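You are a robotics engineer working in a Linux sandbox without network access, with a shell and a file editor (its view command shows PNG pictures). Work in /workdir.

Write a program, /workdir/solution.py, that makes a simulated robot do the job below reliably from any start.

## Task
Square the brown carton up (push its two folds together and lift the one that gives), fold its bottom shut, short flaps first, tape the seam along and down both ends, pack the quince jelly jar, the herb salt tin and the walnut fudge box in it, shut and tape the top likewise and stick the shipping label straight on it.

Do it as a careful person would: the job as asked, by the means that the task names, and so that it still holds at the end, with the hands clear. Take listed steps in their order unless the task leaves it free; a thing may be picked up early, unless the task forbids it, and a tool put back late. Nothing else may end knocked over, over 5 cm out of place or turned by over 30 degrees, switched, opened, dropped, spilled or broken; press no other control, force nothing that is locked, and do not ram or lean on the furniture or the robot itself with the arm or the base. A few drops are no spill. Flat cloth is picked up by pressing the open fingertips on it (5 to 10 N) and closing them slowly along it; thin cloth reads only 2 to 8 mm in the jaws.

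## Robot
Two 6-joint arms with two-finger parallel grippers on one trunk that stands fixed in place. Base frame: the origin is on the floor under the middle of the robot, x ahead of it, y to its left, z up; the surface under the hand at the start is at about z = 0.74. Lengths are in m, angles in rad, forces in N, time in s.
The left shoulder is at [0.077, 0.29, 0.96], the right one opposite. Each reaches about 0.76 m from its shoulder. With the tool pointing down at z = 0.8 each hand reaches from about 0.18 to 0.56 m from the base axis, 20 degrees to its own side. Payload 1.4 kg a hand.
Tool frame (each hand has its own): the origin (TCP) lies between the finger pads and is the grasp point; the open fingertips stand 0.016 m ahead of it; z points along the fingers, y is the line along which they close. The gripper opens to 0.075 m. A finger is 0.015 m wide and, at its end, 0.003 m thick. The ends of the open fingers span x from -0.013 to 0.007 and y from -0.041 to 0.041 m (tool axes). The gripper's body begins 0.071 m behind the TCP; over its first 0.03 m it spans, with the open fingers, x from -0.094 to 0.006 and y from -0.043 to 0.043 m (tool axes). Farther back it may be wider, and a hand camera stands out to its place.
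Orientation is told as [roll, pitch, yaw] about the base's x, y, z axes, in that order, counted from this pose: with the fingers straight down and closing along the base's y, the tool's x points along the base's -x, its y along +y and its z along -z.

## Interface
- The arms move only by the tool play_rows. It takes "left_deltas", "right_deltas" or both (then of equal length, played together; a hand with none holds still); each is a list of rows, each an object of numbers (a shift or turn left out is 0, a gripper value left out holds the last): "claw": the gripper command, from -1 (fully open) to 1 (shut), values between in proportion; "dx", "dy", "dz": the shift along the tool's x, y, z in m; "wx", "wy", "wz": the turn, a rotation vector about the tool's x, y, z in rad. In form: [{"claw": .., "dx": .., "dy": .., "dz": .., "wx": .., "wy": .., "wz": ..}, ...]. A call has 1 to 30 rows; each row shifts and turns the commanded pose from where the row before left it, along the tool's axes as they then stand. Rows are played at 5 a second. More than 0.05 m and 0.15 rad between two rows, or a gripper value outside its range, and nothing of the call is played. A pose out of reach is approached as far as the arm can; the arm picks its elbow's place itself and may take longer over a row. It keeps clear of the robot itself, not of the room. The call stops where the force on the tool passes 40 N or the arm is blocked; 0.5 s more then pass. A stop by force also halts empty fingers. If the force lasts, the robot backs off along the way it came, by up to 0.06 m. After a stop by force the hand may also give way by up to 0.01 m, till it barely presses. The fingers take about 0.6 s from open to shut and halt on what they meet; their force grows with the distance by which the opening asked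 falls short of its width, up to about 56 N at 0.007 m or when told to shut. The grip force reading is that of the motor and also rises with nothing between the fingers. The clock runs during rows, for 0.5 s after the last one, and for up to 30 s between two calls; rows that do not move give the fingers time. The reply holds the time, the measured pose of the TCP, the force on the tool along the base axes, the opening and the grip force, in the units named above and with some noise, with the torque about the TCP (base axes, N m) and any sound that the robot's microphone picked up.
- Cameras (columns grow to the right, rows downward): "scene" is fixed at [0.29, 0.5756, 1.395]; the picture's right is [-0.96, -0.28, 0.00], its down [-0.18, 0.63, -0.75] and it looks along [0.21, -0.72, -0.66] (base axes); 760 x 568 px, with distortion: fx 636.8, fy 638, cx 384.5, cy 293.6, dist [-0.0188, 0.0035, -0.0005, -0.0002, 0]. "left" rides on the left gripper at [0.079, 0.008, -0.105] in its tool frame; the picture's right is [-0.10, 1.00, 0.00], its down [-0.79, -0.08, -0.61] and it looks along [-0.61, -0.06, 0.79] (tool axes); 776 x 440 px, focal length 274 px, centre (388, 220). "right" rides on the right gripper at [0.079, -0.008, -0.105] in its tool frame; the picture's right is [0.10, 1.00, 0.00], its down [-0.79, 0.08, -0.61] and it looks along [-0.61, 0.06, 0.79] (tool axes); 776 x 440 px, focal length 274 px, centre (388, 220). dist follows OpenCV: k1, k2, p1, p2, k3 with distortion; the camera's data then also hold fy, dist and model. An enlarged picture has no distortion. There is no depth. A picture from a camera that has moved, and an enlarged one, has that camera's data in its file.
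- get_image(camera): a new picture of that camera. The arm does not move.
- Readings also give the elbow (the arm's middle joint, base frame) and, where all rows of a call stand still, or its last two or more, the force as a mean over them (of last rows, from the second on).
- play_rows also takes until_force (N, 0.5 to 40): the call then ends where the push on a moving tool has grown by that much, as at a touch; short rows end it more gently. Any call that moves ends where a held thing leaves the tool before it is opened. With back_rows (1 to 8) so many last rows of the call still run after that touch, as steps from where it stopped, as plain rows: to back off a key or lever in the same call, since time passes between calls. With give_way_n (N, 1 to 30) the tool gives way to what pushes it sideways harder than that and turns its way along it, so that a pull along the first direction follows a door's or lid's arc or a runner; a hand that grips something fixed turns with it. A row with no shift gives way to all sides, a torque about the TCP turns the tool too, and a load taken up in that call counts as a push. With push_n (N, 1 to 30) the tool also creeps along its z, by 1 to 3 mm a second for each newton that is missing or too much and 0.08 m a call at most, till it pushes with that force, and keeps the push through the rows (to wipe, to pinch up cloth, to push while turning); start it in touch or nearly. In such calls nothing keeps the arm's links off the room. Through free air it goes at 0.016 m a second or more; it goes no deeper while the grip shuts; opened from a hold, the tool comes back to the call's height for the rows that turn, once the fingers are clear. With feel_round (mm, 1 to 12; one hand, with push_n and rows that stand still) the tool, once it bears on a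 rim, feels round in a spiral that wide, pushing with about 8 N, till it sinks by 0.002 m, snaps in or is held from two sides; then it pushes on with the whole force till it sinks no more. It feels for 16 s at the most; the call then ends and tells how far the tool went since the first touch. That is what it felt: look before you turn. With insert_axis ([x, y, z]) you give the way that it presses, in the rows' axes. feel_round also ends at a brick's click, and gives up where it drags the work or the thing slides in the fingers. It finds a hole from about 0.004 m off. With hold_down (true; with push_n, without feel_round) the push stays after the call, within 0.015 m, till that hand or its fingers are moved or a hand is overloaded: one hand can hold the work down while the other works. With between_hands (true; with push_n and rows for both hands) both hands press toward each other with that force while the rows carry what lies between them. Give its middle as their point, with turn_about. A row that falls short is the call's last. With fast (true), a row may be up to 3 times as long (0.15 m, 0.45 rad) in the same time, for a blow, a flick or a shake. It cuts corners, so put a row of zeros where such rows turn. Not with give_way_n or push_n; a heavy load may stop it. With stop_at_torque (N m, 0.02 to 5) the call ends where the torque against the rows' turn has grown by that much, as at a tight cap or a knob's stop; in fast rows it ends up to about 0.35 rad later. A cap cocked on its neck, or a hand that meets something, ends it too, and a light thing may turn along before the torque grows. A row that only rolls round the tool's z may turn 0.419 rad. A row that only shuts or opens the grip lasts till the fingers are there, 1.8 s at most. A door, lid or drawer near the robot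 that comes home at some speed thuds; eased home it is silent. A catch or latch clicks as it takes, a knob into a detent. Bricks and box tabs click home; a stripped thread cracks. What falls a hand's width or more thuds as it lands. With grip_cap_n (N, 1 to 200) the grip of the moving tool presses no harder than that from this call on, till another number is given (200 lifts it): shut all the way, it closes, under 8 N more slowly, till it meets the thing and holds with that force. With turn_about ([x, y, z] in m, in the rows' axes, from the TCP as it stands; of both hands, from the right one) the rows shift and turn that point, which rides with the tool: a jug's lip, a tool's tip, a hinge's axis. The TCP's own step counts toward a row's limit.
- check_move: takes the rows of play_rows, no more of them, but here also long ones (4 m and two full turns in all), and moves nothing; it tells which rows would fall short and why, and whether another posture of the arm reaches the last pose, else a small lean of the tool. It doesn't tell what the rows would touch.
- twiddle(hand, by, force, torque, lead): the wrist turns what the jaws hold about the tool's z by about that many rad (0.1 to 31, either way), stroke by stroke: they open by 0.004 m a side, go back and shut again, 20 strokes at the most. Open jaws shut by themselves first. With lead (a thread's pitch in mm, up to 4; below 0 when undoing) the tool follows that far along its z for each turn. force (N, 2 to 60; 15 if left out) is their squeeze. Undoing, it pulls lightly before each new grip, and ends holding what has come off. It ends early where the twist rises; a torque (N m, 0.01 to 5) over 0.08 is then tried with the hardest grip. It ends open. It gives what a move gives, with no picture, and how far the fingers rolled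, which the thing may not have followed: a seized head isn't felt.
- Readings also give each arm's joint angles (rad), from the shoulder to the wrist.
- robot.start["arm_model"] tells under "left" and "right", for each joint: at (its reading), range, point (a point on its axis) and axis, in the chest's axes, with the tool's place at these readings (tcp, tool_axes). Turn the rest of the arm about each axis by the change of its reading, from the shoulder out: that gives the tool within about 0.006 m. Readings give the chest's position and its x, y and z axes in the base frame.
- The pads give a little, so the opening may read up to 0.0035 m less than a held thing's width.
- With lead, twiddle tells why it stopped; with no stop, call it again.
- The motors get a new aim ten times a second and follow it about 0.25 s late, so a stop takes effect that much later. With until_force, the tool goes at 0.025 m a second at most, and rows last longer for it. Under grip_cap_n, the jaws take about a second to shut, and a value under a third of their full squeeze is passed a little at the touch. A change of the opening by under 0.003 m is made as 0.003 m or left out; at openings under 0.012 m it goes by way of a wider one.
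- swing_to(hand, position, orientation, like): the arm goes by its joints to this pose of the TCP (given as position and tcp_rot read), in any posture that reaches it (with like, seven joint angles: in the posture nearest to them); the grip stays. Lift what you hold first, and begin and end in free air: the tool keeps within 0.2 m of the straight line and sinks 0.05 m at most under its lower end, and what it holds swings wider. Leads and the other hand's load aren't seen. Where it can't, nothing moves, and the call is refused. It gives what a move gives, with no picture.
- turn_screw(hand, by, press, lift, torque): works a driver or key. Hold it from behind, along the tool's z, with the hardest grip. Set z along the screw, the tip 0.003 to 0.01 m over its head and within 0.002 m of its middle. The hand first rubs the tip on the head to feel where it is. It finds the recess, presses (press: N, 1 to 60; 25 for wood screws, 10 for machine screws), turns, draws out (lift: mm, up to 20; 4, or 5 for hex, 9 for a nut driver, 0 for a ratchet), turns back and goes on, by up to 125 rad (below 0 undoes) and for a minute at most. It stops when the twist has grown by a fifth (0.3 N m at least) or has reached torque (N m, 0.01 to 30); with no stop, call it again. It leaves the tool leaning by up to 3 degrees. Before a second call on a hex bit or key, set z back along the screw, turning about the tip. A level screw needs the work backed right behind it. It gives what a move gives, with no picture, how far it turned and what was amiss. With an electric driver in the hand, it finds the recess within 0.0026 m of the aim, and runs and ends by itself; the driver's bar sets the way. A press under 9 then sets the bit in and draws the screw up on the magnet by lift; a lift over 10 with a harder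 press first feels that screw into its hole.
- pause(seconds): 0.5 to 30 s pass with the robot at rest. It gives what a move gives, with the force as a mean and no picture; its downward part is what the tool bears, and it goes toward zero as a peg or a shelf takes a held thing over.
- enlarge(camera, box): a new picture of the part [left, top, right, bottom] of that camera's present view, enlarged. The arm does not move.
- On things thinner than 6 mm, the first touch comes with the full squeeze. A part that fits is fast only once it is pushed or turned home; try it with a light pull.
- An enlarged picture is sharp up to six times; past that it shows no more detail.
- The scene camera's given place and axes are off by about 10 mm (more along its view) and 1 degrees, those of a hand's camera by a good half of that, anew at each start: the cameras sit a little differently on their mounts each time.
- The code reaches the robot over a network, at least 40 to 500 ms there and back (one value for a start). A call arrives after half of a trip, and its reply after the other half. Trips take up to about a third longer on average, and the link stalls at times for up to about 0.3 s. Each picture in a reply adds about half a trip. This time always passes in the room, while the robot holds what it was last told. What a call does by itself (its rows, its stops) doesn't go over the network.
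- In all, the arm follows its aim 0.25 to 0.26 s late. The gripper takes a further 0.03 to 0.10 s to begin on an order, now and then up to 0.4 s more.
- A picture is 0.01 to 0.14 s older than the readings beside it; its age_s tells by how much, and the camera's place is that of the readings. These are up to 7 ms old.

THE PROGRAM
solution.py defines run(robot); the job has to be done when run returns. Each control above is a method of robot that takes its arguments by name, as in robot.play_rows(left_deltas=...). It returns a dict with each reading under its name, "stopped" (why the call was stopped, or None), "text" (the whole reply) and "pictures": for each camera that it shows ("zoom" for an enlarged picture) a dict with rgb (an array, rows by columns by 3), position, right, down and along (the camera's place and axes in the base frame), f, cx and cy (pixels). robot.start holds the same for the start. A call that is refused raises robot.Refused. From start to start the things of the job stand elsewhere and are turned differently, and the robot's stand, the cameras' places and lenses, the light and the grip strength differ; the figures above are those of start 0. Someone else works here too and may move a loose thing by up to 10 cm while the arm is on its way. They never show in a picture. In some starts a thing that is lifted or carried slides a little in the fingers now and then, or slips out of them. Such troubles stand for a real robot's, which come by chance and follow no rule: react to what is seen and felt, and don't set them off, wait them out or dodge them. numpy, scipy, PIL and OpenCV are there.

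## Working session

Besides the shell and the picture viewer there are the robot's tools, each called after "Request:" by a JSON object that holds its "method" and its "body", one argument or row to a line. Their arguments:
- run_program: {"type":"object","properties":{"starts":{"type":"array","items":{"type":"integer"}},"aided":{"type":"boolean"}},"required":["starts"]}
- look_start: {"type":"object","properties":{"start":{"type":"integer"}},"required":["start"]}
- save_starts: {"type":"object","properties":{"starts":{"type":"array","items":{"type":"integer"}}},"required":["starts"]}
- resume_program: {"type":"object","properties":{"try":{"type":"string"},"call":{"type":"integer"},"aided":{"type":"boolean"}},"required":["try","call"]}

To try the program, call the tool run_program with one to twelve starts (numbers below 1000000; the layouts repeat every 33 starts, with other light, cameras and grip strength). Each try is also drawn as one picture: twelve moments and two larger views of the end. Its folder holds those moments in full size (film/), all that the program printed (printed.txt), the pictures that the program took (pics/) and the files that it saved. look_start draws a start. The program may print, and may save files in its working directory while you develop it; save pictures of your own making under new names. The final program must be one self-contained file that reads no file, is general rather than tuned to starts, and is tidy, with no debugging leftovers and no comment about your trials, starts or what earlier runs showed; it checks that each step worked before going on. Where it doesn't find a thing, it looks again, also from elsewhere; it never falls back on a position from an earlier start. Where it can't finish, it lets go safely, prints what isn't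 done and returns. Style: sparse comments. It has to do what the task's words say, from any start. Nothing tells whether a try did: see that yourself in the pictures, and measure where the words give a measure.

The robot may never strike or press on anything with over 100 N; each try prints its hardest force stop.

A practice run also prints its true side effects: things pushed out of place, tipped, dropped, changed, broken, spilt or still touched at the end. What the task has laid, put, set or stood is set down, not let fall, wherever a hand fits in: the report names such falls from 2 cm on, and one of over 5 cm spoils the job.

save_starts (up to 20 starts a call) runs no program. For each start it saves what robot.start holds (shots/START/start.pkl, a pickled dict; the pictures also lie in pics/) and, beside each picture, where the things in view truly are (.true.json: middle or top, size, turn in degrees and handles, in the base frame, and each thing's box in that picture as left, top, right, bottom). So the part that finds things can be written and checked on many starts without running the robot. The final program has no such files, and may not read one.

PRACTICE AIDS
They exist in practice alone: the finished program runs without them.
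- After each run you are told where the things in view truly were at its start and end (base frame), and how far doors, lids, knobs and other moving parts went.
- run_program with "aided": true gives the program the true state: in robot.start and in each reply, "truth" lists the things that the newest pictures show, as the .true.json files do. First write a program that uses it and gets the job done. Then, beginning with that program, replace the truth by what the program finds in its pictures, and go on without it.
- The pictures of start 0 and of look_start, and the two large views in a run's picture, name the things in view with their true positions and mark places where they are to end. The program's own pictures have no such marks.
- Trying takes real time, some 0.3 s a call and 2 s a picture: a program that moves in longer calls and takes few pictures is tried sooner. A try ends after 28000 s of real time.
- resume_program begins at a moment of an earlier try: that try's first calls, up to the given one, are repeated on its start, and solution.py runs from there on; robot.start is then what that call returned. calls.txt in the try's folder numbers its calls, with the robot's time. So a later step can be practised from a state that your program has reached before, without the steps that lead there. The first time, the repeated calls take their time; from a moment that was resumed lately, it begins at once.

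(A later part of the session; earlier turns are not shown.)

```bash
cd /workdir; cat src/i_shut.py src/j_pack.py src/l_label.py
```

```text
# ---------------------------------------------------------------- shutting an end

def fold_short_flaps(rig):
    """Each hand bends a short flap in with the pad of a finger, both at once so that the carton stays put."""
    c, flaps, width = rig.carton, dict(zip(HANDS, SHORTS)), 0.04
    most = {'left': 124 if c.upright() else 140, 'right': 140}  # the left flap must not be bent onto the tin
    slant, tilt, side = grid(range(-48, 49, 8), range(0, 61, 6), (-1, 1))
    R = rx(-rad(tilt)) @ slanted(slant, side)
    pads = np.c_[0 * side + 0.003, -side * width / 2, 0 * side + 0.014]
    options = pose(R) @ shift(-pads)
    points, cost = beyond_tips(width), abs(slant) * .003 + abs(tilt - 15) * .006
    creases = {hand: c.flap(*flaps[hand], 0) for hand in HANDS}
    F = {hand: pose(axes(creases[other_of(hand)][:3, 3] - T[:3, 3], T[:3, 0]), T[:3, 3])
         for hand, T in creases.items()}

    def spot(hand, part, out=0.0, up=0.0):
        return F[hand] @ shift(rx(rad(most[hand]) * part) @ [0, 0.055 + up, -CARD / 2 - out])

    def bent(part):
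        return c.but(flaps={flaps[hand]: rad(most[hand]) * part for hand in HANDS})

    H = {}
    for hand in HANDS * 2:
        other = other_of(hand)
        stages = [(spot(hand, *way), {**rig.solids(carton=bent(way[0]).solids([flaps[hand]])),
                                      **(rig[other].solids(spot(other, *way) @ H[other], width) if H else {})})
                  for way in ((0, .025, .03), (0,), (.3,), (.6,), (.92,))]
        k = rig[hand].select('fold a short flap', options, stages, points, cost, .015)
        H[hand], rig[hand].point = options[k], pads[k]

    def follow(parts, force, step, *off):
        pushes = {hand: F[hand][:3, :3] @ rx(rad(most[hand]) * parts[-1]) @ EZ * force for hand in HANDS}
        rig.move(**{hand: [spot(hand, part, *off) @ H[hand] for part in parts] for hand in HANDS}, step=step,
                 pushes=pushes)

    rig.travel(**{hand: spot(hand, 0, .025, .03) @ H[hand] for hand in HANDS}, jaws=dict.fromkeys(HANDS, width))
    rig.confirm()
    rig.expect(bent(0.58))
    follow([0], 0, .015, .008)
    rig.settle(*HANDS)
    follow([.06], 2.5, .012)
    for first, last in ((.06, .22), (.22, .5), (.5, .75), (.75, 1)):
        follow(np.linspace(first, last, 5), 3.3, .012)
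    rig.call('pause', seconds=4)
    rig.debug('bent')
    follow(np.linspace(1, .47, 8), 0, .02)
    rig.move(**{hand: rig[hand].aim @ shift(-EZ * .03) for hand in HANDS})
    for arm in rig.arms.values():
        arm.point = TIP
    rig.review()


def pinch_end(rig, flap, others):
    """The left hand takes an upright long flap by its near end. Returns the hold."""
    c, way = rig.carton, 1 if flap == FRONT else -1
    holds, slant, _ = pinches(way * np.arange(48, 97, 8), -way * np.array([.08, .07]), 0.018)
    solids = {**rig.solids(carton=c.solids([flap, *SHORTS])), **others}
    stages = [(c.flap(*flap, rad(angle)), solids, -EZ * 2) for angle in (0, 40, 76)]
    H = holds[rig['left'].select('bend a long flap', holds, stages, hand_points(0.01), abs(abs(slant) - 80) * .002)]
    A = c.flap(*flap) @ H
    rig.travel(left=A @ shift(-EZ * 0.045), jaws={'left': 0.04})
    rig.confirm()
    rig.expect(c.but(flaps={flap: rad(45), **dict.fromkeys(SHORTS, rad(87))}))
    rig.move(left=A, step=0.015)
    rig.settle('left')
    rig.grip('left', [.02, .01, 0], 4)
    pinched(rig, 'left')
    return H


def bend(rig, flap, H, first, last, down):
    poses = [rig.carton.flap(*flap, rad(angle)) @ H for angle in np.linspace(first, last, 8)]
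    rig.move(left=poses, step=0.012, pushes={'left': -EZ * down})


def let_spring(rig, flap, H):
    bend(rig, flap, H, 80, 48, 0)
    rig.grip('left', 0.025, 3)
    rig.move(left=rig['left'].aim @ shift(-EZ * 0.05), step=0.02)
    rig.review()


def bend_front_flap(rig):
    """Bends the first long flap till it stays half shut, while the right hand holds the short ones down."""
    c = rig.carton
    lid = c.lid()
    tilt, aside = grid(range(8, 29, 2), np.arange(.012, .041, .004))
    holds = pose(rx(-rad(tilt)) @ axes(-EZ, EY), np.c_[0 * tilt, aside, 0 * tilt - 0.011]) @ shift(-TIP)
    back = 7 + np.clip(np.degrees(c.flaps.get(BACK, 0)), -4, 0)
    stages = [(lid @ shift([0, .01, .06]), rig.solids(carton=c.folded(0, back, 80).solids())),
              *((lid, rig.solids(carton=c.folded(angle, back).solids(SHORTS))) for angle in (0, 20, 40, 60, 75))]
    hold = lid @ holds[rig['right'].select('hold the short flaps', holds, stages, hand_points(OPEN))]
    H = pinch_end(rig, FRONT, rig['right'].solids(hold, OPEN, -EZ * 4))
    rig.travel(right=raised(hold, 0.035) @ shift(-EZ * 0.03), jaws={'right': OPEN})
    rig.settle('right')
    rig.move(right=[raised(hold, 0.03), hold], step=0.015, pushes={'right': -EZ * 4})
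    rig.debug('held')
    need(rig['right'].now()[2, 3] < hold[2, 3] + 0.016, 'the short flaps do not go down')
    bend(rig, FRONT, H, 0, 80, 2)
    rig.debug('rolled')
    rig.move(right=raised(hold, 0.02) @ shift(-EZ * 0.045), pushes={'right': 0 * EZ})
    rig.believe(c.folded(80, 0, 90))
    rig.travel(right=REST['right'])
    let_spring(rig, FRONT, H)


def bend_back_flap(rig):
    H = pinch_end(rig, BACK, {})
    rig.press(left=-EZ * 2.5)
    bend(rig, BACK, H, 0, 80, 2.5)
    rig.call('pause', seconds=4)
    rig.debug('rolled')
    let_spring(rig, BACK, H)


def hold_shut(rig, others):
    """The left hand presses both long flaps down with its open fingertips, and stays clear of the other solids."""
    shut, point = rig.carton.folded(90, 90, 90), np.array([.005, 0, .016])
    lid = shut.lid()
    tilt, along = grid(range(30, 76, 5), (.04, .06, .08))
    holds = pose(ry(rad(tilt)) @ axes(-EZ, EX), along[:, None] * EX) @ shift(-point)
    around = rig.solids(carton=shut.solids([FRONT, BACK, *SHORTS]))
    stages = [(raised(lid, 0.07), rig.solids()), *((lid, {**around, **solids}, -EZ * 17) for solids in others),
              (raised(lid, 0.025), grown(others[-1], 0.01))]
    cost = tilt * .004 + along * 2
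    H = lid @ holds[rig['left'].select('hold the flaps down', holds, stages, hand_points(.03), cost, .02)]
    rig['left'].point = point
    rig.things['carton'] = shut.folded(40, 40).solids()
    rig.travel(left=raised(H, 0.08), jaws={'left': OPEN})
    rig.confirm()
    rig.expect(shut, shut.folded(48, 48, 87))
    rig.move(left=raised(H, 0.05))
    rig.settle('left')
    angles, radius = rad(np.r_[np.linspace(40, 90, 14), 90, 90]), 0.058
    widths = np.minimum(OPEN, SHORT + CARD - 2 * radius * np.sin(angles) + CARD * np.cos(angles))
    pushes = -EZ * np.interp(np.arange(16), [-1, 3, 8, 15], [0, 5, 8, 11])[:, None]
    rig.play({'left': [raised(H, radius * np.cos(angle)) for angle in angles]}, {'left': widths}, {'left': pushes})
    rig.debug('pressed')
    need(rig['left'].now()[2, 3] < H[2, 3] + 0.012, 'the long flaps do not go down')
    rig.believe(shut)
    return rig.see_carton(shut)
# ---------------------------------------------------------------- loose things

# For each: its width in the jaws, their opening, their squeeze, its weight and its centre of mass.
GRIPS = {'box': (.05, OPEN, 12, 1.2, (0, 0, .018)), 'jar': (.054, OPEN, 25, 2.2, (0, 0, .037)),
         'tin': (.052, OPEN, 20, 1.2, (0, 0, .03)), 'gun': (.022, .055, 200, 4.5, (.02, 0, .029))}
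# For each good: its place on the carton's floor, its lean toward the middle, the tool's pitch, and the grip's place.
STOWAGE = {'box': ((0, -.038), -20, -5, .01), 'jar': ((0, .034), 12, 10, 0), 'tin': ((.067, .03), 12, 5, 0)}
FLOOR = 2 * CARD + 0.0005


def over(rig, name, G):
    return [(raised(G, up), rig.solids(None, [name])) for up in (0, .06)]


def pick_up(rig, hand, name, holds, cost=0.0):
    """Takes a thing with the best of the holds and lifts it a little. Returns the hold as it came out."""
    arm, (width, jaws, squeeze, weight, centre) = rig[hand], GRIPS[name]
    for _ in range(5):
        before = rig.places[name]
        roll = np.abs(arm.angles(before @ holds)[:, 5]) * 0.05
        H = holds[arm.select(f'take the {name}', holds, over(rig, name, before), hand_points(jaws), cost + roll)]
        rig.travel(**{hand: raised(before @ H, 0.065)}, jaws={hand: jaws})
        G = rig.see(name, hand)
        if (np.array(gap(G, before)) > [0.02, 0.2]).any():
            continue
        rig.move(**{hand: [raised(G @ H, 0.045), G @ H]}, step=0.02)
        rig.settle(hand)
        rig.grip(hand, 0, grip_cap_n=squeeze)
        if abs(arm.width - width) < 0.006:
            H = inv(G) @ arm.now()
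            arm.carry(apply(inv(H), points_of(name)), weight, apply(inv(H), centre), (name, H))
            del rig.things[name]
            rig.move(**{hand: raised(G @ H, 0.03)}, step=0.02)
            return H
        let_go(rig, hand, jaws)
        rig.move(**{hand: raised(G @ H, 0.065)})
    raise Failed(f'the {name} could not be gripped')


def let_go(rig, hand, width):
    rig[hand].carry()
    rig[hand].point = TIP
    rig.grip(hand, width, 4, grip_cap_n=200)


def put_down(rig, hand, G):
    name, H = rig[hand].held
    rig.travel(**{hand: raised(G @ H, 0.03)})
    rig.move(**{hand: raised(G @ H, 0.004)}, step=0.012)
    rig[hand].carry()
    rig.note(name, G)
    rig.move(**{hand: raised(G @ H, -0.001)}, step=0.005)
    let_go(rig, hand, GRIPS[name][1])
    rig.move(**{hand: raised(G @ H, 0.065)})
    rig.see(name, hand)


def holds_on(name, pitches, along=0.0):
    """The tool's poses on a good, with the fingertips a little under its top, and the pitch of each."""
    yaw, pitch = grid((0, 180) if name == 'box' else range(0, 360, 15), pitches)
    R = rz(rad(yaw)) @ ry(rad(pitch)) @ axes(-EZ, EX)
    depth = 0.018 if name == 'box' else 0.023
    return pose(R, rz(rad(yaw)) @ EX * along + EZ * (GOODS[name][2] - depth)) @ shift(-TIP), pitch


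def move_good(rig, name, spots, cost, suits=lambda G: True):
    """The left hand takes a good to the cheapest free spot that suits."""
    holds, pitch = holds_on(name, range(-45, 36, 10))
    radius, P = np.hypot(*GOODS[name][:2]) / 2, np.c_[spots, np.full(len(spots), TABLE + 0.015)]
    cost = cost + 8 * np.maximum(0, radius + 0.035 - rig.room(P, [name]))
    inside = rig.on_table(P)
    spots = spots[inside > 0.036][np.argsort((cost + 5 * np.maximum(0, 0.055 - inside))[inside > 0.036])][:60]
    need(len(spots), f'there is no room for the {name}')
    arm, turns = rig['left'], pose(rz(rad(np.arange(0, 360, 10))))
    reach = np.mean([arm.solve(planar(*spot, 0) @ turns[::3, None] @ holds)[1] > 0.3 for spot in spots[:20]], (0, 1))
    H = pick_up(rig, 'left', name, holds, abs(abs(pitch) - 20) * .008 - reach)
    for spot in spots:
        G = planar(*spot, 0)
        q, margin = arm.solve(G @ turns @ H)
        good = (rig.room(apply(G @ turns, points_of(name)), [name]).min(1) > 0.015) & (margin > 0.15)
        good[good] = [suits(G @ turn) for turn in turns[good]]
        k, merit = arm.best_of(turns @ H, over(rig, name, G), hand_points(OPEN), abs(q[:, 5]) * 0.1 + ~good)
        if merit > 0.5 and good[k]:
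            put_down(rig, 'left', G @ turns[k])
            return
    raise Failed(f'there is no room for the {name}')


def make_room(rig, flat, sliding):
    """Moves the goods that stand where the carton or the left hand will pass."""
    half = Carton(flat, rad(45))
    states = [Carton(flat, FLAT), Carton(flat, rad(105)), *plan_standing(rig, half)[3],
              *(standing(*SPOT[False], rad(angle)) for angle in (45, 90, 140)), standing(*TURNED)]
    hand = [flat @ on_strip(-.145, 0) @ plan_opening(rig, flat)[0]]
    if sliding:
        hand += [T @ shift(-EX * .01) @ plan_slide(rig, rig.carton.frame, flat)[0]['left'] for T in (rig.carton.frame, flat)]
    swept = np.vstack([*(state.points() for state in states), *apply(np.array(hand), hand_points(0))])
    spots = np.c_[tuple(grid(np.arange(.27, .55, .02), np.arange(0, .42, .02)))]
    for name in sorted(GOODS, key=lambda name: -rig.places[name][1, 3]):
        low = swept[swept[:, 2] < TABLE + GOODS[name][2] + 0.03]
        if distance(rig.things[name][''], low).min() < 0.025:
            away = np.linalg.norm(spots[:, None] - low[:, :2], axis=2).min(1) - GOODS[name][0] / 2
            near = np.linalg.norm(spots - rig.places[name][:2, 3], axis=1)
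            move_good(rig, name, spots, near + 10 * np.maximum(0, 0.05 - away))


def stow(rig, name):
    """The right hand sets a good down in the carton, leaning so that the hand stays clear of the walls."""
    (x, y), lean, pitch, along = STOWAGE[name]
    holds = holds_on(name, [pitch], along)[0]

    def in_reach(G):
        return rig['right'].best_of(holds, over(rig, name, G), hand_points(OPEN))[1] > 0.6

    if not in_reach(rig.places[name]):
        spots = np.c_[tuple(grid(np.arange(.29, .48, .02), np.arange(-.06, .11, .02)))]
        move_good(rig, name, spots, np.linalg.norm(spots - [.32, -.02], axis=1), in_reach)
    rig.travel(left=REST['left'])
    pick_up(rig, 'right', name, holds)
    lid = rig.see_carton(rig.carton).lid()
    floor = planar(*lid[:2, 3], heading(lid[:3, 0]), TABLE + FLOOR)
    edge = -np.sign(y) * GOODS[name][1] / 2 * EY

    def inside(up, part):
        T = floor @ shift(np.array([x, y * part, up]) + edge) @ pose(rx(rad(lean) * part)) @ shift(-edge)
        return rig['right'].within_reach(T @ holds[0])

    way = [inside(*point) for point in ((.198, 0), (.15, 0), (.1, .3), (.06, .75), (.015, 1))]
    rig.travel(right=way[0])
    rig.move(right=way[1:], step=0.025)
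    rig.settle('right')
    rig.move(right=inside(-0.002, 1), step=0.008)
    rig.debug('stowed')
    let_go(rig, 'right', GOODS[name][1] + 0.01)
    del rig.places[name]
    rig.move(right=[inside(0, 1) @ shift(-EZ * 0.03), *way[2:0:-1], inside(0.18, 0)], step=0.025)
    rig.travel(right=REST['right'])
# ---------------------------------------------------------------- the label

def plan_label(rig, L, lid):
    """A pinch on the label's overhanging corner, how the label tips in it on the stand, and its place on the lid."""
    slant, side, roll, turn, first, last = grid(range(15, 76, 15), (-1, 1), (-1, 1), (0, 180), range(0, 31, 5),
                                                (5, 10, 15))
    ahead, up = np.c_[np.cos(rad(slant)), -side * np.sin(rad(slant)), 0 * slant], roll[:, None] * EZ
    tips = np.c_[0 * slant - 0.03, side * 0.02, 0 * slant]
    holds = pose(np.stack([np.cross(up, ahead), up, ahead], -1), tips) @ shift(-TIP)

    def tipped(pitch, across):
        corner = np.c_[0 * slant + LABEL[0] / 2, -side * across, 0 * slant]
        return shift(corner) @ pose(rotv(np.cross(EZ, ahead) * rad(pitch)[:, None])) @ shift(-corner)

    taken = tipped(first, 0.02)
    places = pose(rz(rad(turn))) @ shift(side[:, None] * EY * 0.037)
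    laid = places @ tipped(last, LABEL[1] / 2)
    meeting = pose((taken @ holds)[:, :3, :3], tips) @ shift(-TIP)
    low = pose((laid @ holds)[:, :3, :3], apply(places @ holds, TIP) + EZ * 0.006) @ shift(-TIP)
    options = np.array([meeting @ shift(-EZ * 0.04), meeting, taken @ holds, laid @ holds, low @ shift(-EZ * 0.04)])
    k = rig['left'].select('place the label', options, [(T, rig.solids()) for T in (L, L, L, lid, lid)],
                           beyond_tips(0.01), first * .012 + last * .015 + abs(slant - 60) * .003, 0.008)
    return holds[k], meeting[k], taken[k], places[k], laid[k], low[k]


def take_label(rig, lid):
    """The left hand pinches the label's overhanging corner and lifts it off its stand. Returns the plan for it."""
    L = raised(rig.see('label', 'left', closely=True), LABEL_HEIGHT)
    H, meeting, taken, place, laid, low = plan_label(rig, L, lid)
    rig.travel(left=L @ meeting @ shift(-EZ * 0.04), jaws={'left': 0.035})
    rig.move(left=L @ meeting, step=0.015)
    rig.settle('left')
    parts = np.linspace(0, 1, 7)
    rig.play({'left': [between(L @ meeting, L @ taken @ H, t) for t in parts] + [L @ taken @ H] * 2},
             {'left': 0.024 * (1 - parts)})
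    rig.move(left=raised(rig['left'].aim, 0.025), step=0.008)
    rig['left'].carry(apply(inv(H), shell([*-LABEL / 2, 0], [*LABEL / 2, 0], .02)))
    return H, lid @ place, lid @ laid @ H, lid @ low


def see_label(rig, L, loose):
    """How the label lies off the pose L, as a motion in the level plane, and how much of its outline is there."""
    def motion(x):
        return shift(L[:3, 3] + [*x[:2], 0]) @ pose(rz(x[2])) @ shift(-L[:3, 3])

    def model(x):
        return [([plate(nudge(motion(x) @ L, [0, 0, *x[3:], 0]), -LABEL / 2, LABEL / 2, 0)], LIGHT)]

    views = rig.glance(apply(L, shell([-.09] * 3, [.09] * 3, 1)))
    for aside in (.5, 0, None):
        x, share, errors = fit(views, model, np.zeros(6), [.01, .01, .2, *np.array([.005, .15, .15]) * loose],
                               (.02, .012, .008, .004, .003))
        rig.debug_label(views, L, x, share, errors)
        if aside is None or (share > 0.6 and errors[:2].max() < 0.003):
            return motion(x), share
        views += rig.visit('right', L[:3, 3], [.3, aside, -1], 0.28)


def stick_label(rig):
    """The left hand lays the label on one half of the lid; the right one presses it on, part by part."""
    left, lid = rig['left'], rig.see_carton(rig.carton).lid()
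    H, D, T, low = take_label(rig, lid)
    rig.travel(left=raised(T, 0.03))
    rig.settle('left')
    left.carry()
    off, share = see_label(rig, left.now() @ inv(H), 1)
    need(share > 0.3, 'the label is not in the fingers')
    back = rig.see_carton(rig.carton).lid() @ inv(lid)
    D, T, low = back @ D, back @ inv(off) @ T, back @ inv(off) @ low
    dabs = [D @ shift([u, v, 0]) for u, v in ((.025, 0), (.042, 0), (.008, 0), (-.012, 0), (-.04, 0))]
    stages = [*((dabs[0], {**rig.solids(), **left.solids(low @ shift(-EZ * back), .01)}) for back in (0, .04)),
              (raised(dabs[0], .04), {**rig.solids(), **left.solids(raised(T, .03), .01)}),
              (dabs[1], rig.solids()), (dabs[-1], rig.solids())]
    K = rig['right'].choose('press the label on', stages, lambda R: 0.5 * np.arccos(-R[:, 2, 2]))

    def dab(P):
        rig.move(right=[raised(P @ K, .015), raised(P @ K, .003)], step=.015)
        rig.move(right=P @ K, step=.005, pushes={'right': -EZ * 6})

    def lift():
        rig.press(right=0 * EZ)
        rig.move(right=raised(rig['right'].aim, .015))

    rig.move(left=raised(T, 0.02))
    rig.settle('left')
    rig.move(left=[T, low], step=.008)
    rig.travel(right=raised(dabs[0] @ K, .04), jaws={'right': 0})
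    dab(dabs[0])
    rig.grip('left', .008, 3)
    rig.move(left=raised(low, .002) @ shift(-EZ * .04), step=.008)
    rig.travel(left=REST['left'])
    for P in dabs[1:]:
        lift()
        dab(P)
    lift()
    rig.travel(right=REST['right'])
    rig.label = D


def check_label(rig):
    off, share = see_label(rig, rig.label, 0.02)
    need(share > 0.3, 'the label is not on the lid')
    need(abs(heading(off[:3, 0])) < rad(10), 'the label is on askew')
```

```bash
cd /workdir; cat src/m_job.py dev/lab.py
```

```text
# ---------------------------------------------------------------- the job

VISITS = (('right', [.3, .8, -.8]), ('left', [.3, -.8, -.7]), ('right', [.6, .2, -1]))


class Job(Rig):
    """The arms, and what is known of the things on the table."""

    def __init__(self, robot):
        super().__init__(robot)
        self.places, self.carton, self.outcomes, self.views = {}, None, (), []
        self.table = self.width = self.home = self.label = None

    def survey(self):
        views, angles, scenes = look_around(self)
        flat = calibrate(self, views, angles)
        self.believe(Carton(planar(*flat), FLAT))
        parts = flat_carton(flat)
        for name, middle in (('gun', (.42, -.48)), *((name, (.47, .1)) for name in (*GOODS, 'label'))):
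            x = find(views[::2], name, middle, 0.28)[0]
            x = fit(views, appearance(name), x, (.01, .01, .1), (.005, .003))[0]
            self.note(name, planar(*x))
            parts += appearance(name)(x)
        self.scene_fix = align_scene(scenes, parts, self.carton.middle())
        self.table, self.width, self.things['others'] = map_table(views, self.things, self.carton.middle()[:2])

    def on_table(self, P):
        """How far the points lie inside the table's edges."""
        x, y, _ = np.moveaxis(apply(inv(self.table), P), -1, 0)
        return np.minimum(x, np.minimum(y, self.width - y))

    def room(self, P, without=()):
        """How far the points lie from all things."""
        return np.min([distance(solid, P) for name, solid in self.solids(None, without).items() if name != 'table'], 0)

    def believe(self, carton):
        self.carton, self.things['carton'] = carton, carton.solids()

    def note(self, name, T):
        if name == 'label' and T[0, 0] < 0:
            T = T @ pose(rz(np.pi))
        self.places[name], self.things[name] = T, solids_of(name, T)

    def glance(self, around):
        """Views of the points from the scene camera, and from each hand that happens to have them in sight."""
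        views = [self.view('scene', around)]
        for hand, arm in self.arms.items():
            Y = apply(inv(arm.now() @ arm.mount @ arm.lens), around)
            if (np.abs(Y[:, :2]) < Y[:, 2:] * [1.3, .75]).all(1).mean() > 0.3:
                views.append(self.view(hand))
        return views

    def visit(self, hand, target, direction, distance):
        """A view of the target from a free hand, which then goes back; none if it cannot get there."""
        back = self[hand].aim
        if self[hand].push.any() or len(self[hand].load):
            return []
        try:
            self.travel(**{hand: view_pose(self, hand, target, direction, distance)})
        except Failed:
            return []
        view = self.view(hand)
        self.travel(**{hand: back})
        return [view]

    def see(self, name, hand, closely=False):
        """Finds a loose thing again, first where it was, then all round and from other sides."""
        T = self.places[name]
        x, middle = np.r_[T[:2, 3], heading(T[:3, 0])], T[:3, 3] + EZ * 0.04
        views = self.visit(hand, middle, [.4, 0, -1], 0.22) if closely else [self.view(hand)]
        found, share = fit(views, appearance(name), x, (.02, .02, .2 if SYMMETRY[name] else 1e-6))[:2]
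        for radius, side in ((.12, None), (.15, 0), (.25, .5), (.25, -.5)):
            if share > 0.5:
                break
            views += [self.view('scene', middle + shell([-radius] * 3, [radius] * 3, 1))] if side is None else \
                self.visit(hand, middle, [.4, side, -1], 0.36)
            found, share = find(views, name, x[:2], radius)
        need(share > 0.35, f'the {name} is not to be seen')
        self.note(name, planar(*found[:2], x[2] + (wrap(found[2] - x[2], SYMMETRY[name]) if SYMMETRY[name] else 0)))
        return self.places[name]

    def see_carton(self, *guesses):
        """Finds the carton in one of the guessed states; looks from other sides as long as it is in doubt."""
        P, middle = guesses[0].points(), guesses[0].middle()
        self.views = views = self.glance(middle + (P - middle) * 1.7)
        for hand, direction in (*VISITS, (None, None)):
            fits = [fit_carton(views, c, 0) for c in guesses]
            if len(fits) > 1 or fits[0][1] < 0.58:
                fits += [fit_carton(views, c, 0.13) for c in guesses]
            carton, share, error = max(fits, key=lambda found: found[1])
            self.debug_fit(views, guesses, 0, carton, share, error)
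            if share > 0.42:
                self.believe(carton)
            if not hand or (share > 0.53 and error < 0.0035):
                break
            views += self.visit(hand, carton.middle() if share > 0.42 else middle, direction, 0.36)
        need(share > 0.42, 'the carton is not to be seen as it should stand')
        return carton

    def expect(self, *outcomes):
        """Notes how the carton may come out of what the hands are about to do."""
        self.outcomes = outcomes

    def review(self):
        """Looks how the carton has come out."""
        self.believe(self.outcomes[0])
        self.see_carton(*self.outcomes)

    def confirm(self, within=0.008):
        """Makes sure that the carton is still where the hands were sent."""
        before = self.carton.frame
        need((np.array(gap(self.see_carton(self.carton).frame, before)) < [within, 0.08]).all(), 'the carton has moved')
        return self.carton


def let_be(rig):
    """Sets down what is held, lets go of the carton and draws the hands back."""
    rig.things['carton'] = {(k, name): solid for k, c in enumerate([rig.carton, *rig.outcomes])
                            for name, solid in c.solids().items()}
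    for hand, arm in rig.arms.items():
        if arm.lost_load():
            name, H = arm.held
            G = arm.now() @ inv(H)
            rig.note(name, planar(*G[:2, 3], heading(G[:3, 0])))
            arm.carry()
    for hand in sorted(HANDS, key=lambda hand: rig[hand].held is not None):
        arm = rig[hand]
        with suppress(Failed):
            rig.press(**{hand: 0 * EZ})
            if not arm.held:
                let_go(rig, hand, min(OPEN, arm.width + 0.025 * (arm.jaws < 0.001 < arm.width)))
            rig.move(**{hand: raised(arm.aim, .05) if arm.held else raised(arm.aim, .01) @ shift(-EZ * .05)}, step=.02)
        with suppress(Failed):
            if arm.held:
                put_down(rig, hand, rig.places[arm.held[0]])
            rig.travel(**{hand: REST[hand]})


def persist(rig, action, done=None, tries=3):
    """Repeats an action till its aim is seen to be reached, or it runs through; a hitch means a fresh start."""
    reason = 'it does not come out as it should'
    for _ in range(tries):
        if done and done(rig.carton):
            return
        try:
            rig.expect()
            action(rig)
            if not done:
                return
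        except Failed as hitch:
            reason = str(hitch)
            rig.debug('HITCH ' + reason)
            let_be(rig)
            rig.see_carton(rig.carton, *rig.outcomes)
    need(done and done(rig.carton), reason)


def lay_flat_open(rig):
    flat = flat_goal(rig)
    sliding = sum(gap(flat, rig.carton.frame)) > 0.001
    make_room(rig, flat, sliding)
    if sliding:
        slide_flat(rig, flat)
    open_up(rig)


def square(rig):
    def next_step(rig):
        c = rig.carton
        if abs(c.frame[2, 1]) > 0.7:
            (square_up if at_spot(c, 0.035, 30) else shift_carton)(rig)
        elif c.angle > rad(33):
            stand_up(rig)
            rig.mark('stood')
        else:
            lay_flat_open(rig)
            rig.mark('half')

    persist(rig, next_step, lambda c: abs(c.frame[2, 1]) > 0.7 and rad(85) < c.angle < rad(99), 12)


def straighten(rig):
    """Brings the carton to the work spot, or as near to it as it will go."""
    with suppress(Failed):
        persist(rig, shift_carton, at_spot)


def shut(rig):
    def bent(*flaps):
        return lambda c: min(c.flaps.get(flap, 0) for flap in flaps) > rad(30 if len(flaps) == 1 else 60)

    straighten(rig)
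    persist(rig, fold_short_flaps, bent(*SHORTS))
    rig.mark('short%d' % rig.carton.upright())
    straighten(rig)
    persist(rig, bend_front_flap, bent(FRONT))
    persist(rig, bend_back_flap, bent(BACK))


def seal(rig):
    try:
        persist(rig, tape)
    except Failed:
        if not (min(rig.carton.flaps.get(flap, 0) for flap in (FRONT, BACK)) > rad(85) and taped(rig)):
            raise


def pack(rig):
    straighten(rig)
    for name in STOWAGE:
        persist(rig, lambda rig: stow(rig, name), lambda c: name not in rig.places, 4)


def label(rig):
    persist(rig, stick_label)
    check_label(rig)


def finish(rig):
    persist(rig, return_gun, lambda c: (np.array(gap(rig.places['gun'], rig.home)) < [0.03, 0.3]).all())
    rig.travel(**REST)


STEPS = [('look round', lambda rig: rig.survey()),
         ('lay the tape gun ready', lambda rig: persist(rig, stage_gun)),
         ('square the carton up', square),
         ('fold the bottom shut', shut),
         ('tape the bottom', seal),
         ('turn the carton over', lambda rig: persist(rig, turn_over, lambda c: turned_over(rig), 5)),
         ('pack the goods', pack),
         ('fold the top shut', shut),
         ('tape the top', seal),
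         ('stick the label on', label),
         ('put the tape gun back', finish)]


def run(robot):
    rig = Job(robot)
    for k, (_, step) in enumerate(STEPS):
        try:
            step(rig)
        except Exception as trouble:
            left = [name for name, _ in STEPS[k:]]
            with suppress(Exception):
                let_be(rig)
                finish(rig)
                left.pop()
            print(f'Stopped, since {trouble}. Not done: {", ".join(left) or "nothing"}.')
            return
    print('The carton is packed, taped and labelled.')
"""Development harness: loads src/*.py, adds truth-based looking, marks and prints."""
import os, sys, glob, pickle, time
for _f in sorted(glob.glob('/workdir/src/[a-z]_*.py')): exec(compile(open(_f).read(), _f, 'exec'))
np.set_printoptions(precision=3, suppress=True, linewidth=220)
DRY = bool(os.environ.get('DRY')); deg = np.degrees
def mm(v): return np.round(np.asarray(v)*1000).astype(int)
def true_carton(things):
    """Carton from one picture's truth."""
    t = {x['name'].replace('brown carton ', ''): x for x in things}
    w = [v['now'] if 'back' not in k else 180-v['now'] for k, v in t.items() if k.endswith('wall')]
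    if not w: return None
    c = Carton(np.eye(4), rad(w[0])); P = []; Q = []; A = []; B = []
    for k, v in t.items():
        s = k.split()
        if k == 'brown carton': P.append(EZ*CARD/2); Q.append(v['centre'])
        elif s[-1] == 'wall':
            W, L = c.wall(s[0]); P.append(apply(W, [L/2, 0, -CARD/2])); Q.append(v['centre']); A.append(-EY); B.append(v['axis'])
        elif s[-1] == 'flap':
            F = c.flap(s[0], s[1], 0); P.append(F[:3, 3]); Q.append(v['pivot']); A.append(F[:3, 0]); B.append(v['axis']); c.flaps[s[0], s[1]] = rad(v['now'])
    P, Q = np.array(P), np.array(Q); R = Rotation.align_vectors(np.r_[Q-Q.mean(0), np.array(B)*.07], np.r_[P-P.mean(0), np.array(A)*.07])[0].as_matrix()
    c.frame = pose(R, Q.mean(0)-R@P.mean(0)); return c
def describe(c):
    R = c.frame[:3, :3]
    return (f"mid={mm(c.middle())} x={R[:,0].round(2)} y={R[:,1].round(2)} wall={deg(c.angle):.1f} " +
            ' '.join(f'{k[0][0]}{k[1][0]}={deg(a):.0f}' for k, a in sorted(c.flaps.items(), key=lambda a: a[0][::-1]) if abs(a) > .03))
def why(arm, H, stages, P, grace=0.):
    for F, S, *f in stages:
        q, m = arm.solve(F@H); lean = leaning(arm.hand, q, f[0])-q if f else 0.; d = {k: arm.clearance(q[None], P, {k: v}, grace, .03, lean)[0] for k, v in S.items()}; k = min(d, key=d.get)
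        print(f'     p={mm((F@H)[:3,3])} z={(F@H)[:3,2].round(2)} q={q.round(2)} m={m:.2f} {k} {d[k]*1000:.0f}')
def canon(c, packed=None):
    """True carton relabelled so that its upper end is 'bottom' and x points to the left."""
    if abs(c.frame[2,1])<.7: return c
    M=c.middle(); R=c.frame[:3,:3]; fl=dict(c.flaps); ang=c.angle; sw={'front':'back','back':'front','left':'right','right':'left','top':'bottom','bottom':'top'}
    if R[2,1]>0: R=R@rx(np.pi); ang=np.pi-ang; fl={(sw[n] if n in('front','back') else n,sw[e]):a for (n,e),a in fl.items()}
    if R[1,0]<0: R=R@ry(np.pi); fl={(sw[n],e):a for (n,e),a in fl.items()}
    n=Carton(pose(R),ang,fl); return n.but(shift(M-n.middle())@n.frame)

NAMES={'box':'walnut fudge box','jar':'quince jelly jar','tin':'herb salt tin','gun':'red tape gun','label':'shipping label'}
OPT=dict(cheat=False,debug=True,quiet=False,roller=1)
def _getstate(v): return {k:x for k,x in v.__dict__.items() if k!='colour'}
def _setstate(v,d):
    v.__dict__.update(d); red,green,blue=np.log(cv2.GaussianBlur(v.rgb.astype(np.float32),(0,0),.6)+4).transpose(2,0,1)
    v.colour=np.dstack([red-green,green-blue,(red+green+blue)/3]); v.colour[~v.free]=np.nan
View.__getstate__=_getstate; View.__setstate__=_setstate
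def caller(k=2): return sys._getframe(k).f_code.co_name
def cdiff(c,t):
    d=logr(c.frame[:3,:3]@t.frame[:3,:3].T); fl=[f'{k[0][0]}{k[1][0]}{deg(c.flaps.get(k,0)-a):+.0f}' for k,a in t.flaps.items() if abs(c.flaps.get(k,0)-a)>.1]
    e=(c.middle()-t.middle())*1000; bad=np.linalg.norm(e)>6 or np.linalg.norm(d)>.06 or abs(c.angle-t.angle)>.08
    return f"err={e.round(1)} rot={deg(d).round(1)} wall{deg(c.angle-t.angle):+.1f} {' '.join(fl)}",bad
class Lab(Job):
    def __init__(s, robot):
        s.n=0; s.t=0; s.truth={}; s.tc=None; s.M=np.eye(4); s.fits=[]; s.take(robot.start); Job.__init__(s,robot)
    def take(s,r):
        if r.get('truth') and not DRY:
            for t in r['truth']: s.truth[t['name']]=t
            s.tc=true_carton(r['truth']) or s.tc
    def true(s): return canon(s.tc.but(s.M@s.tc.frame))
    def true_place(s,name):
        t=s.truth[NAMES[name]]; return s.M@planar(*t['centre'][:2],rad(t['yaw']+90*(name=='label')))
    def call(s,name,**k):
        r=Job.call(s,name,**k); s.n+=1; s.take(r)
        if name=='play_rows' and not DRY:
            with open('joints.pkl','ab') as f:
                for h,a in s.arms.items():
                    if h+'_deltas' in k: q=ik(h,a.read)[0]; pickle.dump(dict(n=s.n,hand=h,cmd=ik(h,a.command)[0],read=q,aim=a.angles(a.aim),at=a.joints(),give=a.give(q,a.push),lag=a.lag,push=a.push,weight=a.weight,rows=len(k[h+'_deltas']),F=r[h+'_force'],who=caller(4)+'.'+caller(3)),f)
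        if any('out of reach' in k for k in r): print('  SHORT',s.n,caller(4),caller(5),[k for k in r if 'out of reach' in k][0][:150])
        if 'left_position' in r:
            s.r=r; s.t=r['time']; extra=[l for l in r['text'].split('\n') if l.strip() and not l.startswith(('time','left_','right_','chest','left joints','right joints','stops so far'))]
            if extra: print('  TEXT',s.n,' / '.join(extra)[:200])
        return r
    def play(s,paths,jaws=None,pushes=None,**o):
        if DRY:
            out={}
            for h,p in paths.items():
                a=s[h]; q=a.angles(np.array(p[::2]+p[-1:])); P=np.vstack([hand_points(np.ravel((jaws or {}).get(h,a.jaws))[-1]),a.load])
                push=np.reshape((pushes or {}).get(h,a.push),(-1,3))[-1]; lean=np.zeros(q.shape); lean[-1]=a.give(q[-1],push)
                for k,v in s.solids(None if len(paths)==2 else h,['carton']).items():
                    if k not in('table','load') and (d:=a.clearance(q,P[:len(P)-len(a.load)*k.startswith('told')],{k:v},lean=lean).min())<.003 and not (k.split()[0] in NAMES and k.split()[0]==getattr(s,'cur',0)): out[h[0]+':'+k]=int(d*1000)
            if len(paths)==2:
                d=min(s['right'].clearance(s['right'].angles(paths['right'][min(i,len(paths['right'])-1)])[None],s['right'].points(),s['left'].solids(paths['left'][min(i,len(paths['left'])-1)],s['left'].jaws))[0] for i in range(0,max(map(len,paths.values())),2))
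                if d<.005: out['arms']=int(d*1000)
            f=sys._getframe(1)
            while f.f_code.co_name in('move','press','grip','settle','together','play'): f=f.f_back
            if out: print('  CLOSE',f.f_code.co_name,f.f_lineno,out)
        Job.play(s,paths,jaws,pushes,**o)
        if DRY:
            for h,w in (jaws or {}).items():
                if np.ravel(w)[-1]==0:
                    f=sys._getframe(1); W=.002
                    while f:
                        if f.f_code.co_name=='pick_up': W=GRIPS[f.f_locals['name']][0]
                        f=f.f_back
                    s[h].width=s.robot.w[h]=W
    def survey(s):
        if not DRY:
            Job.survey(s); print('  found',*[f"{k} {mm((s.places[k]-s.true_place(k))[:2,3])}" for k in NAMES if NAMES[k] in s.truth],'table',mm(s.table[:2,3]),deg(heading(s.table[:3,0])).round(),s.width,len(s.things['others'])); return
        L=pickle.load(open('/workdir/dev/layouts.pkl','rb'))[s.robot.n]; s.believe(Carton(L['carton'],FLAT)); s.table,s.width,s.things['others']=L['table']
        for k in NAMES: s.note(k,L[k])
        R=np.random.default_rng(s.robot.n+100*int(os.environ.get('SEED',0)))
        for h in HANDS:
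            if os.environ.get('SEED'):
                o=rad(np.clip(R.normal(size=6)*[.3,.3,.4,4,1.8,3.3],-7.5,7.5)); s[h].adjust(o,shift(fk(h,PLAIN)[:3,3]-fk(h,PLAIN+o)[:3,3]+R.normal(size=3)*.003))
            s.robot.T[h]=s[h].read=ASIDE[h]; s[h].aim=s[h].tool(s[h].joints()); s[h].sync()
        if os.environ.get('SEED'): print('off',*[deg(s[h].offsets[3:5]).round().astype(int) for h in HANDS])
    def debug_cal(s,x,a,b):
        t=s.truth['brown carton']; s.M=planar(*x[-3:])@inv(planar(*t['centre'][:2],rad(t['yaw'])))
        print(f'  cal {np.median(abs(a)):.2f} {np.median(abs(b)):.2f}',*[f'{deg(y[:6]).round(1)} {mm(y[12:17])}' for y in np.split(x[:-3],2)],'flat',mm(x[-3:-1]),deg(x[-1]).round(),'off',mm(x[-3:-1]-t['centre'][:2]),(deg(x[-1])-t['yaw']).round(1))
    def see(s,name,hand,**k):
        s.cur=name
        if DRY:
            if k: s.visit(hand,s.places[name][:3,3]+EZ*.04,[.4,0,-1],.22)
            return s.places[name]
        s.truth.pop(NAMES[name],None); before=s.places[name]; s.seen=[]
        try: G=Job.see(s,name,hand,**k)
        finally: pickle.dump((s.seen,name,before,s.true_place(name) if NAMES[name] in s.truth else None),open(f'see_{s.n:03}.pkl','wb'))
        if NAMES[name] in s.truth:
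            T=s.true_place(name); print(f'[{s.n} {s.t:.0f}s] {caller()} {name} at',mm(G[:2,3]),'moved',mm((G-before)[:2,3]),'err',((G-T)[:2,3]*1000).round(1),deg(wrap(heading(G[:3,0])-heading(T[:3,0]),SYMMETRY[name] or 1e-9)).round(1),'tilt',s.truth[NAMES[name]].get('tilt'),len(s.seen))
        return G
    def view(s,*a,**k):
        if DRY: return None
        v=Job.view(s,*a,**k); s.seen=getattr(s,'seen',[])[-7:]+[v]; return v
    def debug_fit(s,views,guesses,radius,c,share,error):
        s.fits.append(f"{''.join(v.camera[0] for v in views)}:{share:.2f}/{error*1000:.1f}"); s.last=(views,guesses,radius)
    def see_carton(s,*guesses,**k):
        if DRY: s.believe(guesses[0]); return s.carton
        who=caller(3) if caller() in('review','confirm') else caller(); who+='?'*(caller()=='confirm')
        s.fits=[]
        try: c=Job.see_carton(s,*guesses,**k)
        except Failed:
            if not OPT['cheat']: raise
            c=guesses[0]
        finally: pickle.dump((*s.last,s.true()),open(f'fit_{s.n:03}.pkl','wb'))
        t=s.true(); text,bad=cdiff(c,t); print(f'[{s.n} {s.t:.0f}s]',who,describe(t),'|',text,*s.fits,'BAD'*int(bad))
        if bad and OPT['cheat']:
            g=min(guesses,key=lambda g:gap(g.frame,t.frame)[1]+abs(g.angle-t.angle)); s.believe(g.but(t.frame,t.angle if g.angle!=FLAT else None,{k:a for k,a in t.flaps.items() if g.flaps.get(k)!=np.pi/2}))
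        return s.carton
    def debug(s,tag):
        if tag.startswith('HITCH'): print(f'[{s.n} {s.t:.0f}s]',tag); assert not DRY,tag
        if DRY or not OPT['debug']: return
        s.call('get_image',camera='scene'); c=s.true(); F=c.lid() if abs(c.frame[2,1])>.7 else c.frame
        print(f'[{s.n} {s.t:.0f}s] ({tag})',describe(c),*[f"{h[0]}:{mm(apply(inv(F)@s[h].now(),s[h].point))} e={mm(F[:3,:3].T@(apply(s[h].now(),s[h].point)-apply(s[h].aim,s[h].point)))}" for h in HANDS])
    def debug_roller(s,lid,H,place,along,up):
        if DRY or not OPT['roller']: return
        R=s['right']; G=R.now()@inv(H); r=s.r; t=''
        if OPT['roller']>1:
            s.truth.pop(NAMES['gun'],None); s.call('get_image',camera='scene'); g=s.truth.get(NAMES['gun'])
            if g:
                L=s.true().lid(); c,h=apply(s.M,g['centre']),apply(s.M,g['handles'][0]); Q=Rotation.align_vectors([h-c,G[:3,2]],[[-.094,-.017,0],EZ],[np.inf,1])[0].as_matrix()
                t=f"true {mm(apply(inv(L),c+Q@(ROLLER-[0,0,.029])))} slip {deg(logr(G[:3,:3].T@Q)).round(0)} tilt {g['tilt']} lid {mm((inv(lid)@L)[:3,3])}"
        print(f"   {s.n} {np.array([*place,along,up])} at {mm(apply(inv(lid)@G,ROLLER))} w {R.width*1000:.1f} F {(lid[:3,:3].T@r['right_force']).round(0)}",t)
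    def debug_tape(s,views,F,lengths):
        print('  tape',''.join(v.camera[0] for v in views),tape_cover(views,F,lengths)); pickle.dump((views,F,lengths,s.true()),open(f'tape_{s.n:03}_{len(lengths)}_{lengths[0]*1000:.0f}.pkl','wb'))
    def debug_label(s,views,L,x,share,errors):
        t=s.truth.get(NAMES['label']); print('  label',''.join(v.camera[0] for v in views),(x*[1000,1000,57,1000,57,57]).round(1),f'{share:.2f}',(errors[:3]*[1000,1000,57]).round(1),'true',mm(apply(s.M,t['centre'])-L[:3,3]),deg(wrap(rad(t['yaw']+90)+heading(s.M[:3,0])-heading(L[:3,0]),np.pi)).round(1),t['tilt'])
        pickle.dump((views,L),open(f'label_{s.n:03}.pkl','wb'))
    def mark(s,name):
        if not DRY: pickle.dump({k:v for k,v in s.__dict__.items() if k not in('robot','seen','last','r')},open(f'mark_{name}.pkl','wb')); print('MARK',name,'call',s.n)
def describe(c):
    R=c.frame[:3,:3]
    return (f"{mm(c.middle())} yaw={deg(heading(R[:,0])):.0f} up={R[2,1]:.2f} wall={deg(c.angle):.1f} "+' '.join(f'{k[0][0]}{k[1][0]}={deg(a):.0f}' for k,a in sorted(c.flaps.items(),key=lambda a:a[0][::-1]) if abs(a)>.05 and not(k[1]=='top' and abs(a-1.57)<.1)))
_best_of=Limb.best_of
def best_of(arm,options,*a,**k):
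    i,m=_best_of(arm,options,*a,**k); f=sys._getframe(1)
    if (f.f_code.co_name=='select' or (f.f_code.co_name=='choose' and f.f_locals['spread'] is None)) and m<(.45 if OPT["quiet"] else .5):
        T=a[0][0][0]@(options[i] if np.ndim(options)==3 else options[0,i]); print(f"  low {arm.hand[0]} {f.f_locals['what']}: m={m:.2f} z={T[:3,2].round(2)}")
        if m<OPT.get('why',.2) and np.ndim(options)==3 and not OPT['quiet']: why(arm,options[i],a[0],a[1],a[4] if len(a)>4 else 0.)
    return i,m
Limb.best_of=best_of
if DRY: short_of_flap=lambda *a:.005
def start(robot,steps,mark=None):
    if not DRY: sys.stdout=open('log.txt','w',buffering=1)
    if mark:
        g=Lab.__new__(Lab); g.__dict__.update(pickle.load(open(f'/workdir/runs/{mark}.pkl','rb'))); g.robot=robot
        if DRY: robot.T={h:g[h].command for h in HANDS}; robot.w={h:g[h].width for h in HANDS}
    else: g=Lab(robot)
    for k in steps:
        try:
            g.expect()
            if callable(k): k(g)
            else: STEPS[k][1](g); g.mark(f's{k}')
        except Failed as e:
            print('FAILED',k,e)
            if DRY and not OPT['quiet']: raise
            break
    return g
if DRY:
    taped=lambda rig: [rig.travel(**{h:view_pose(rig,h,apply(rig.carton.lid(),[w*.1085,0,-.025]),-w*rig.carton.lid()[:3,0]-.7*EZ,.26)}) or rig.travel(**{h:b}) for h,w,b in (('right',-1,rig['right'].aim),('left',1,rig['left'].aim))]
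    see_label=lambda rig,L,loose:(np.eye(4),1)
    Arm.realign=lambda s:None
    _now=Arm.now; Arm.now=lambda s: s.aim if hasattr(s,'aim') else _now(s)
def torques(g,F):
    for h in HANDS:
        a=g[h]; qc=ik(h,a.command)[0]; qr=ik(h,a.read)[0]; R=F[:3,:3].T
        print(f'     {h[0]} cmd-read',mm(qc-qr),'ff',mm(a.give(qr,a.push)),'lag',a.lag.round(1),'miss',mm(a.angles(a.aim)-a.joints()),'F',(R@g.r[h+'_force']).round(0))
```

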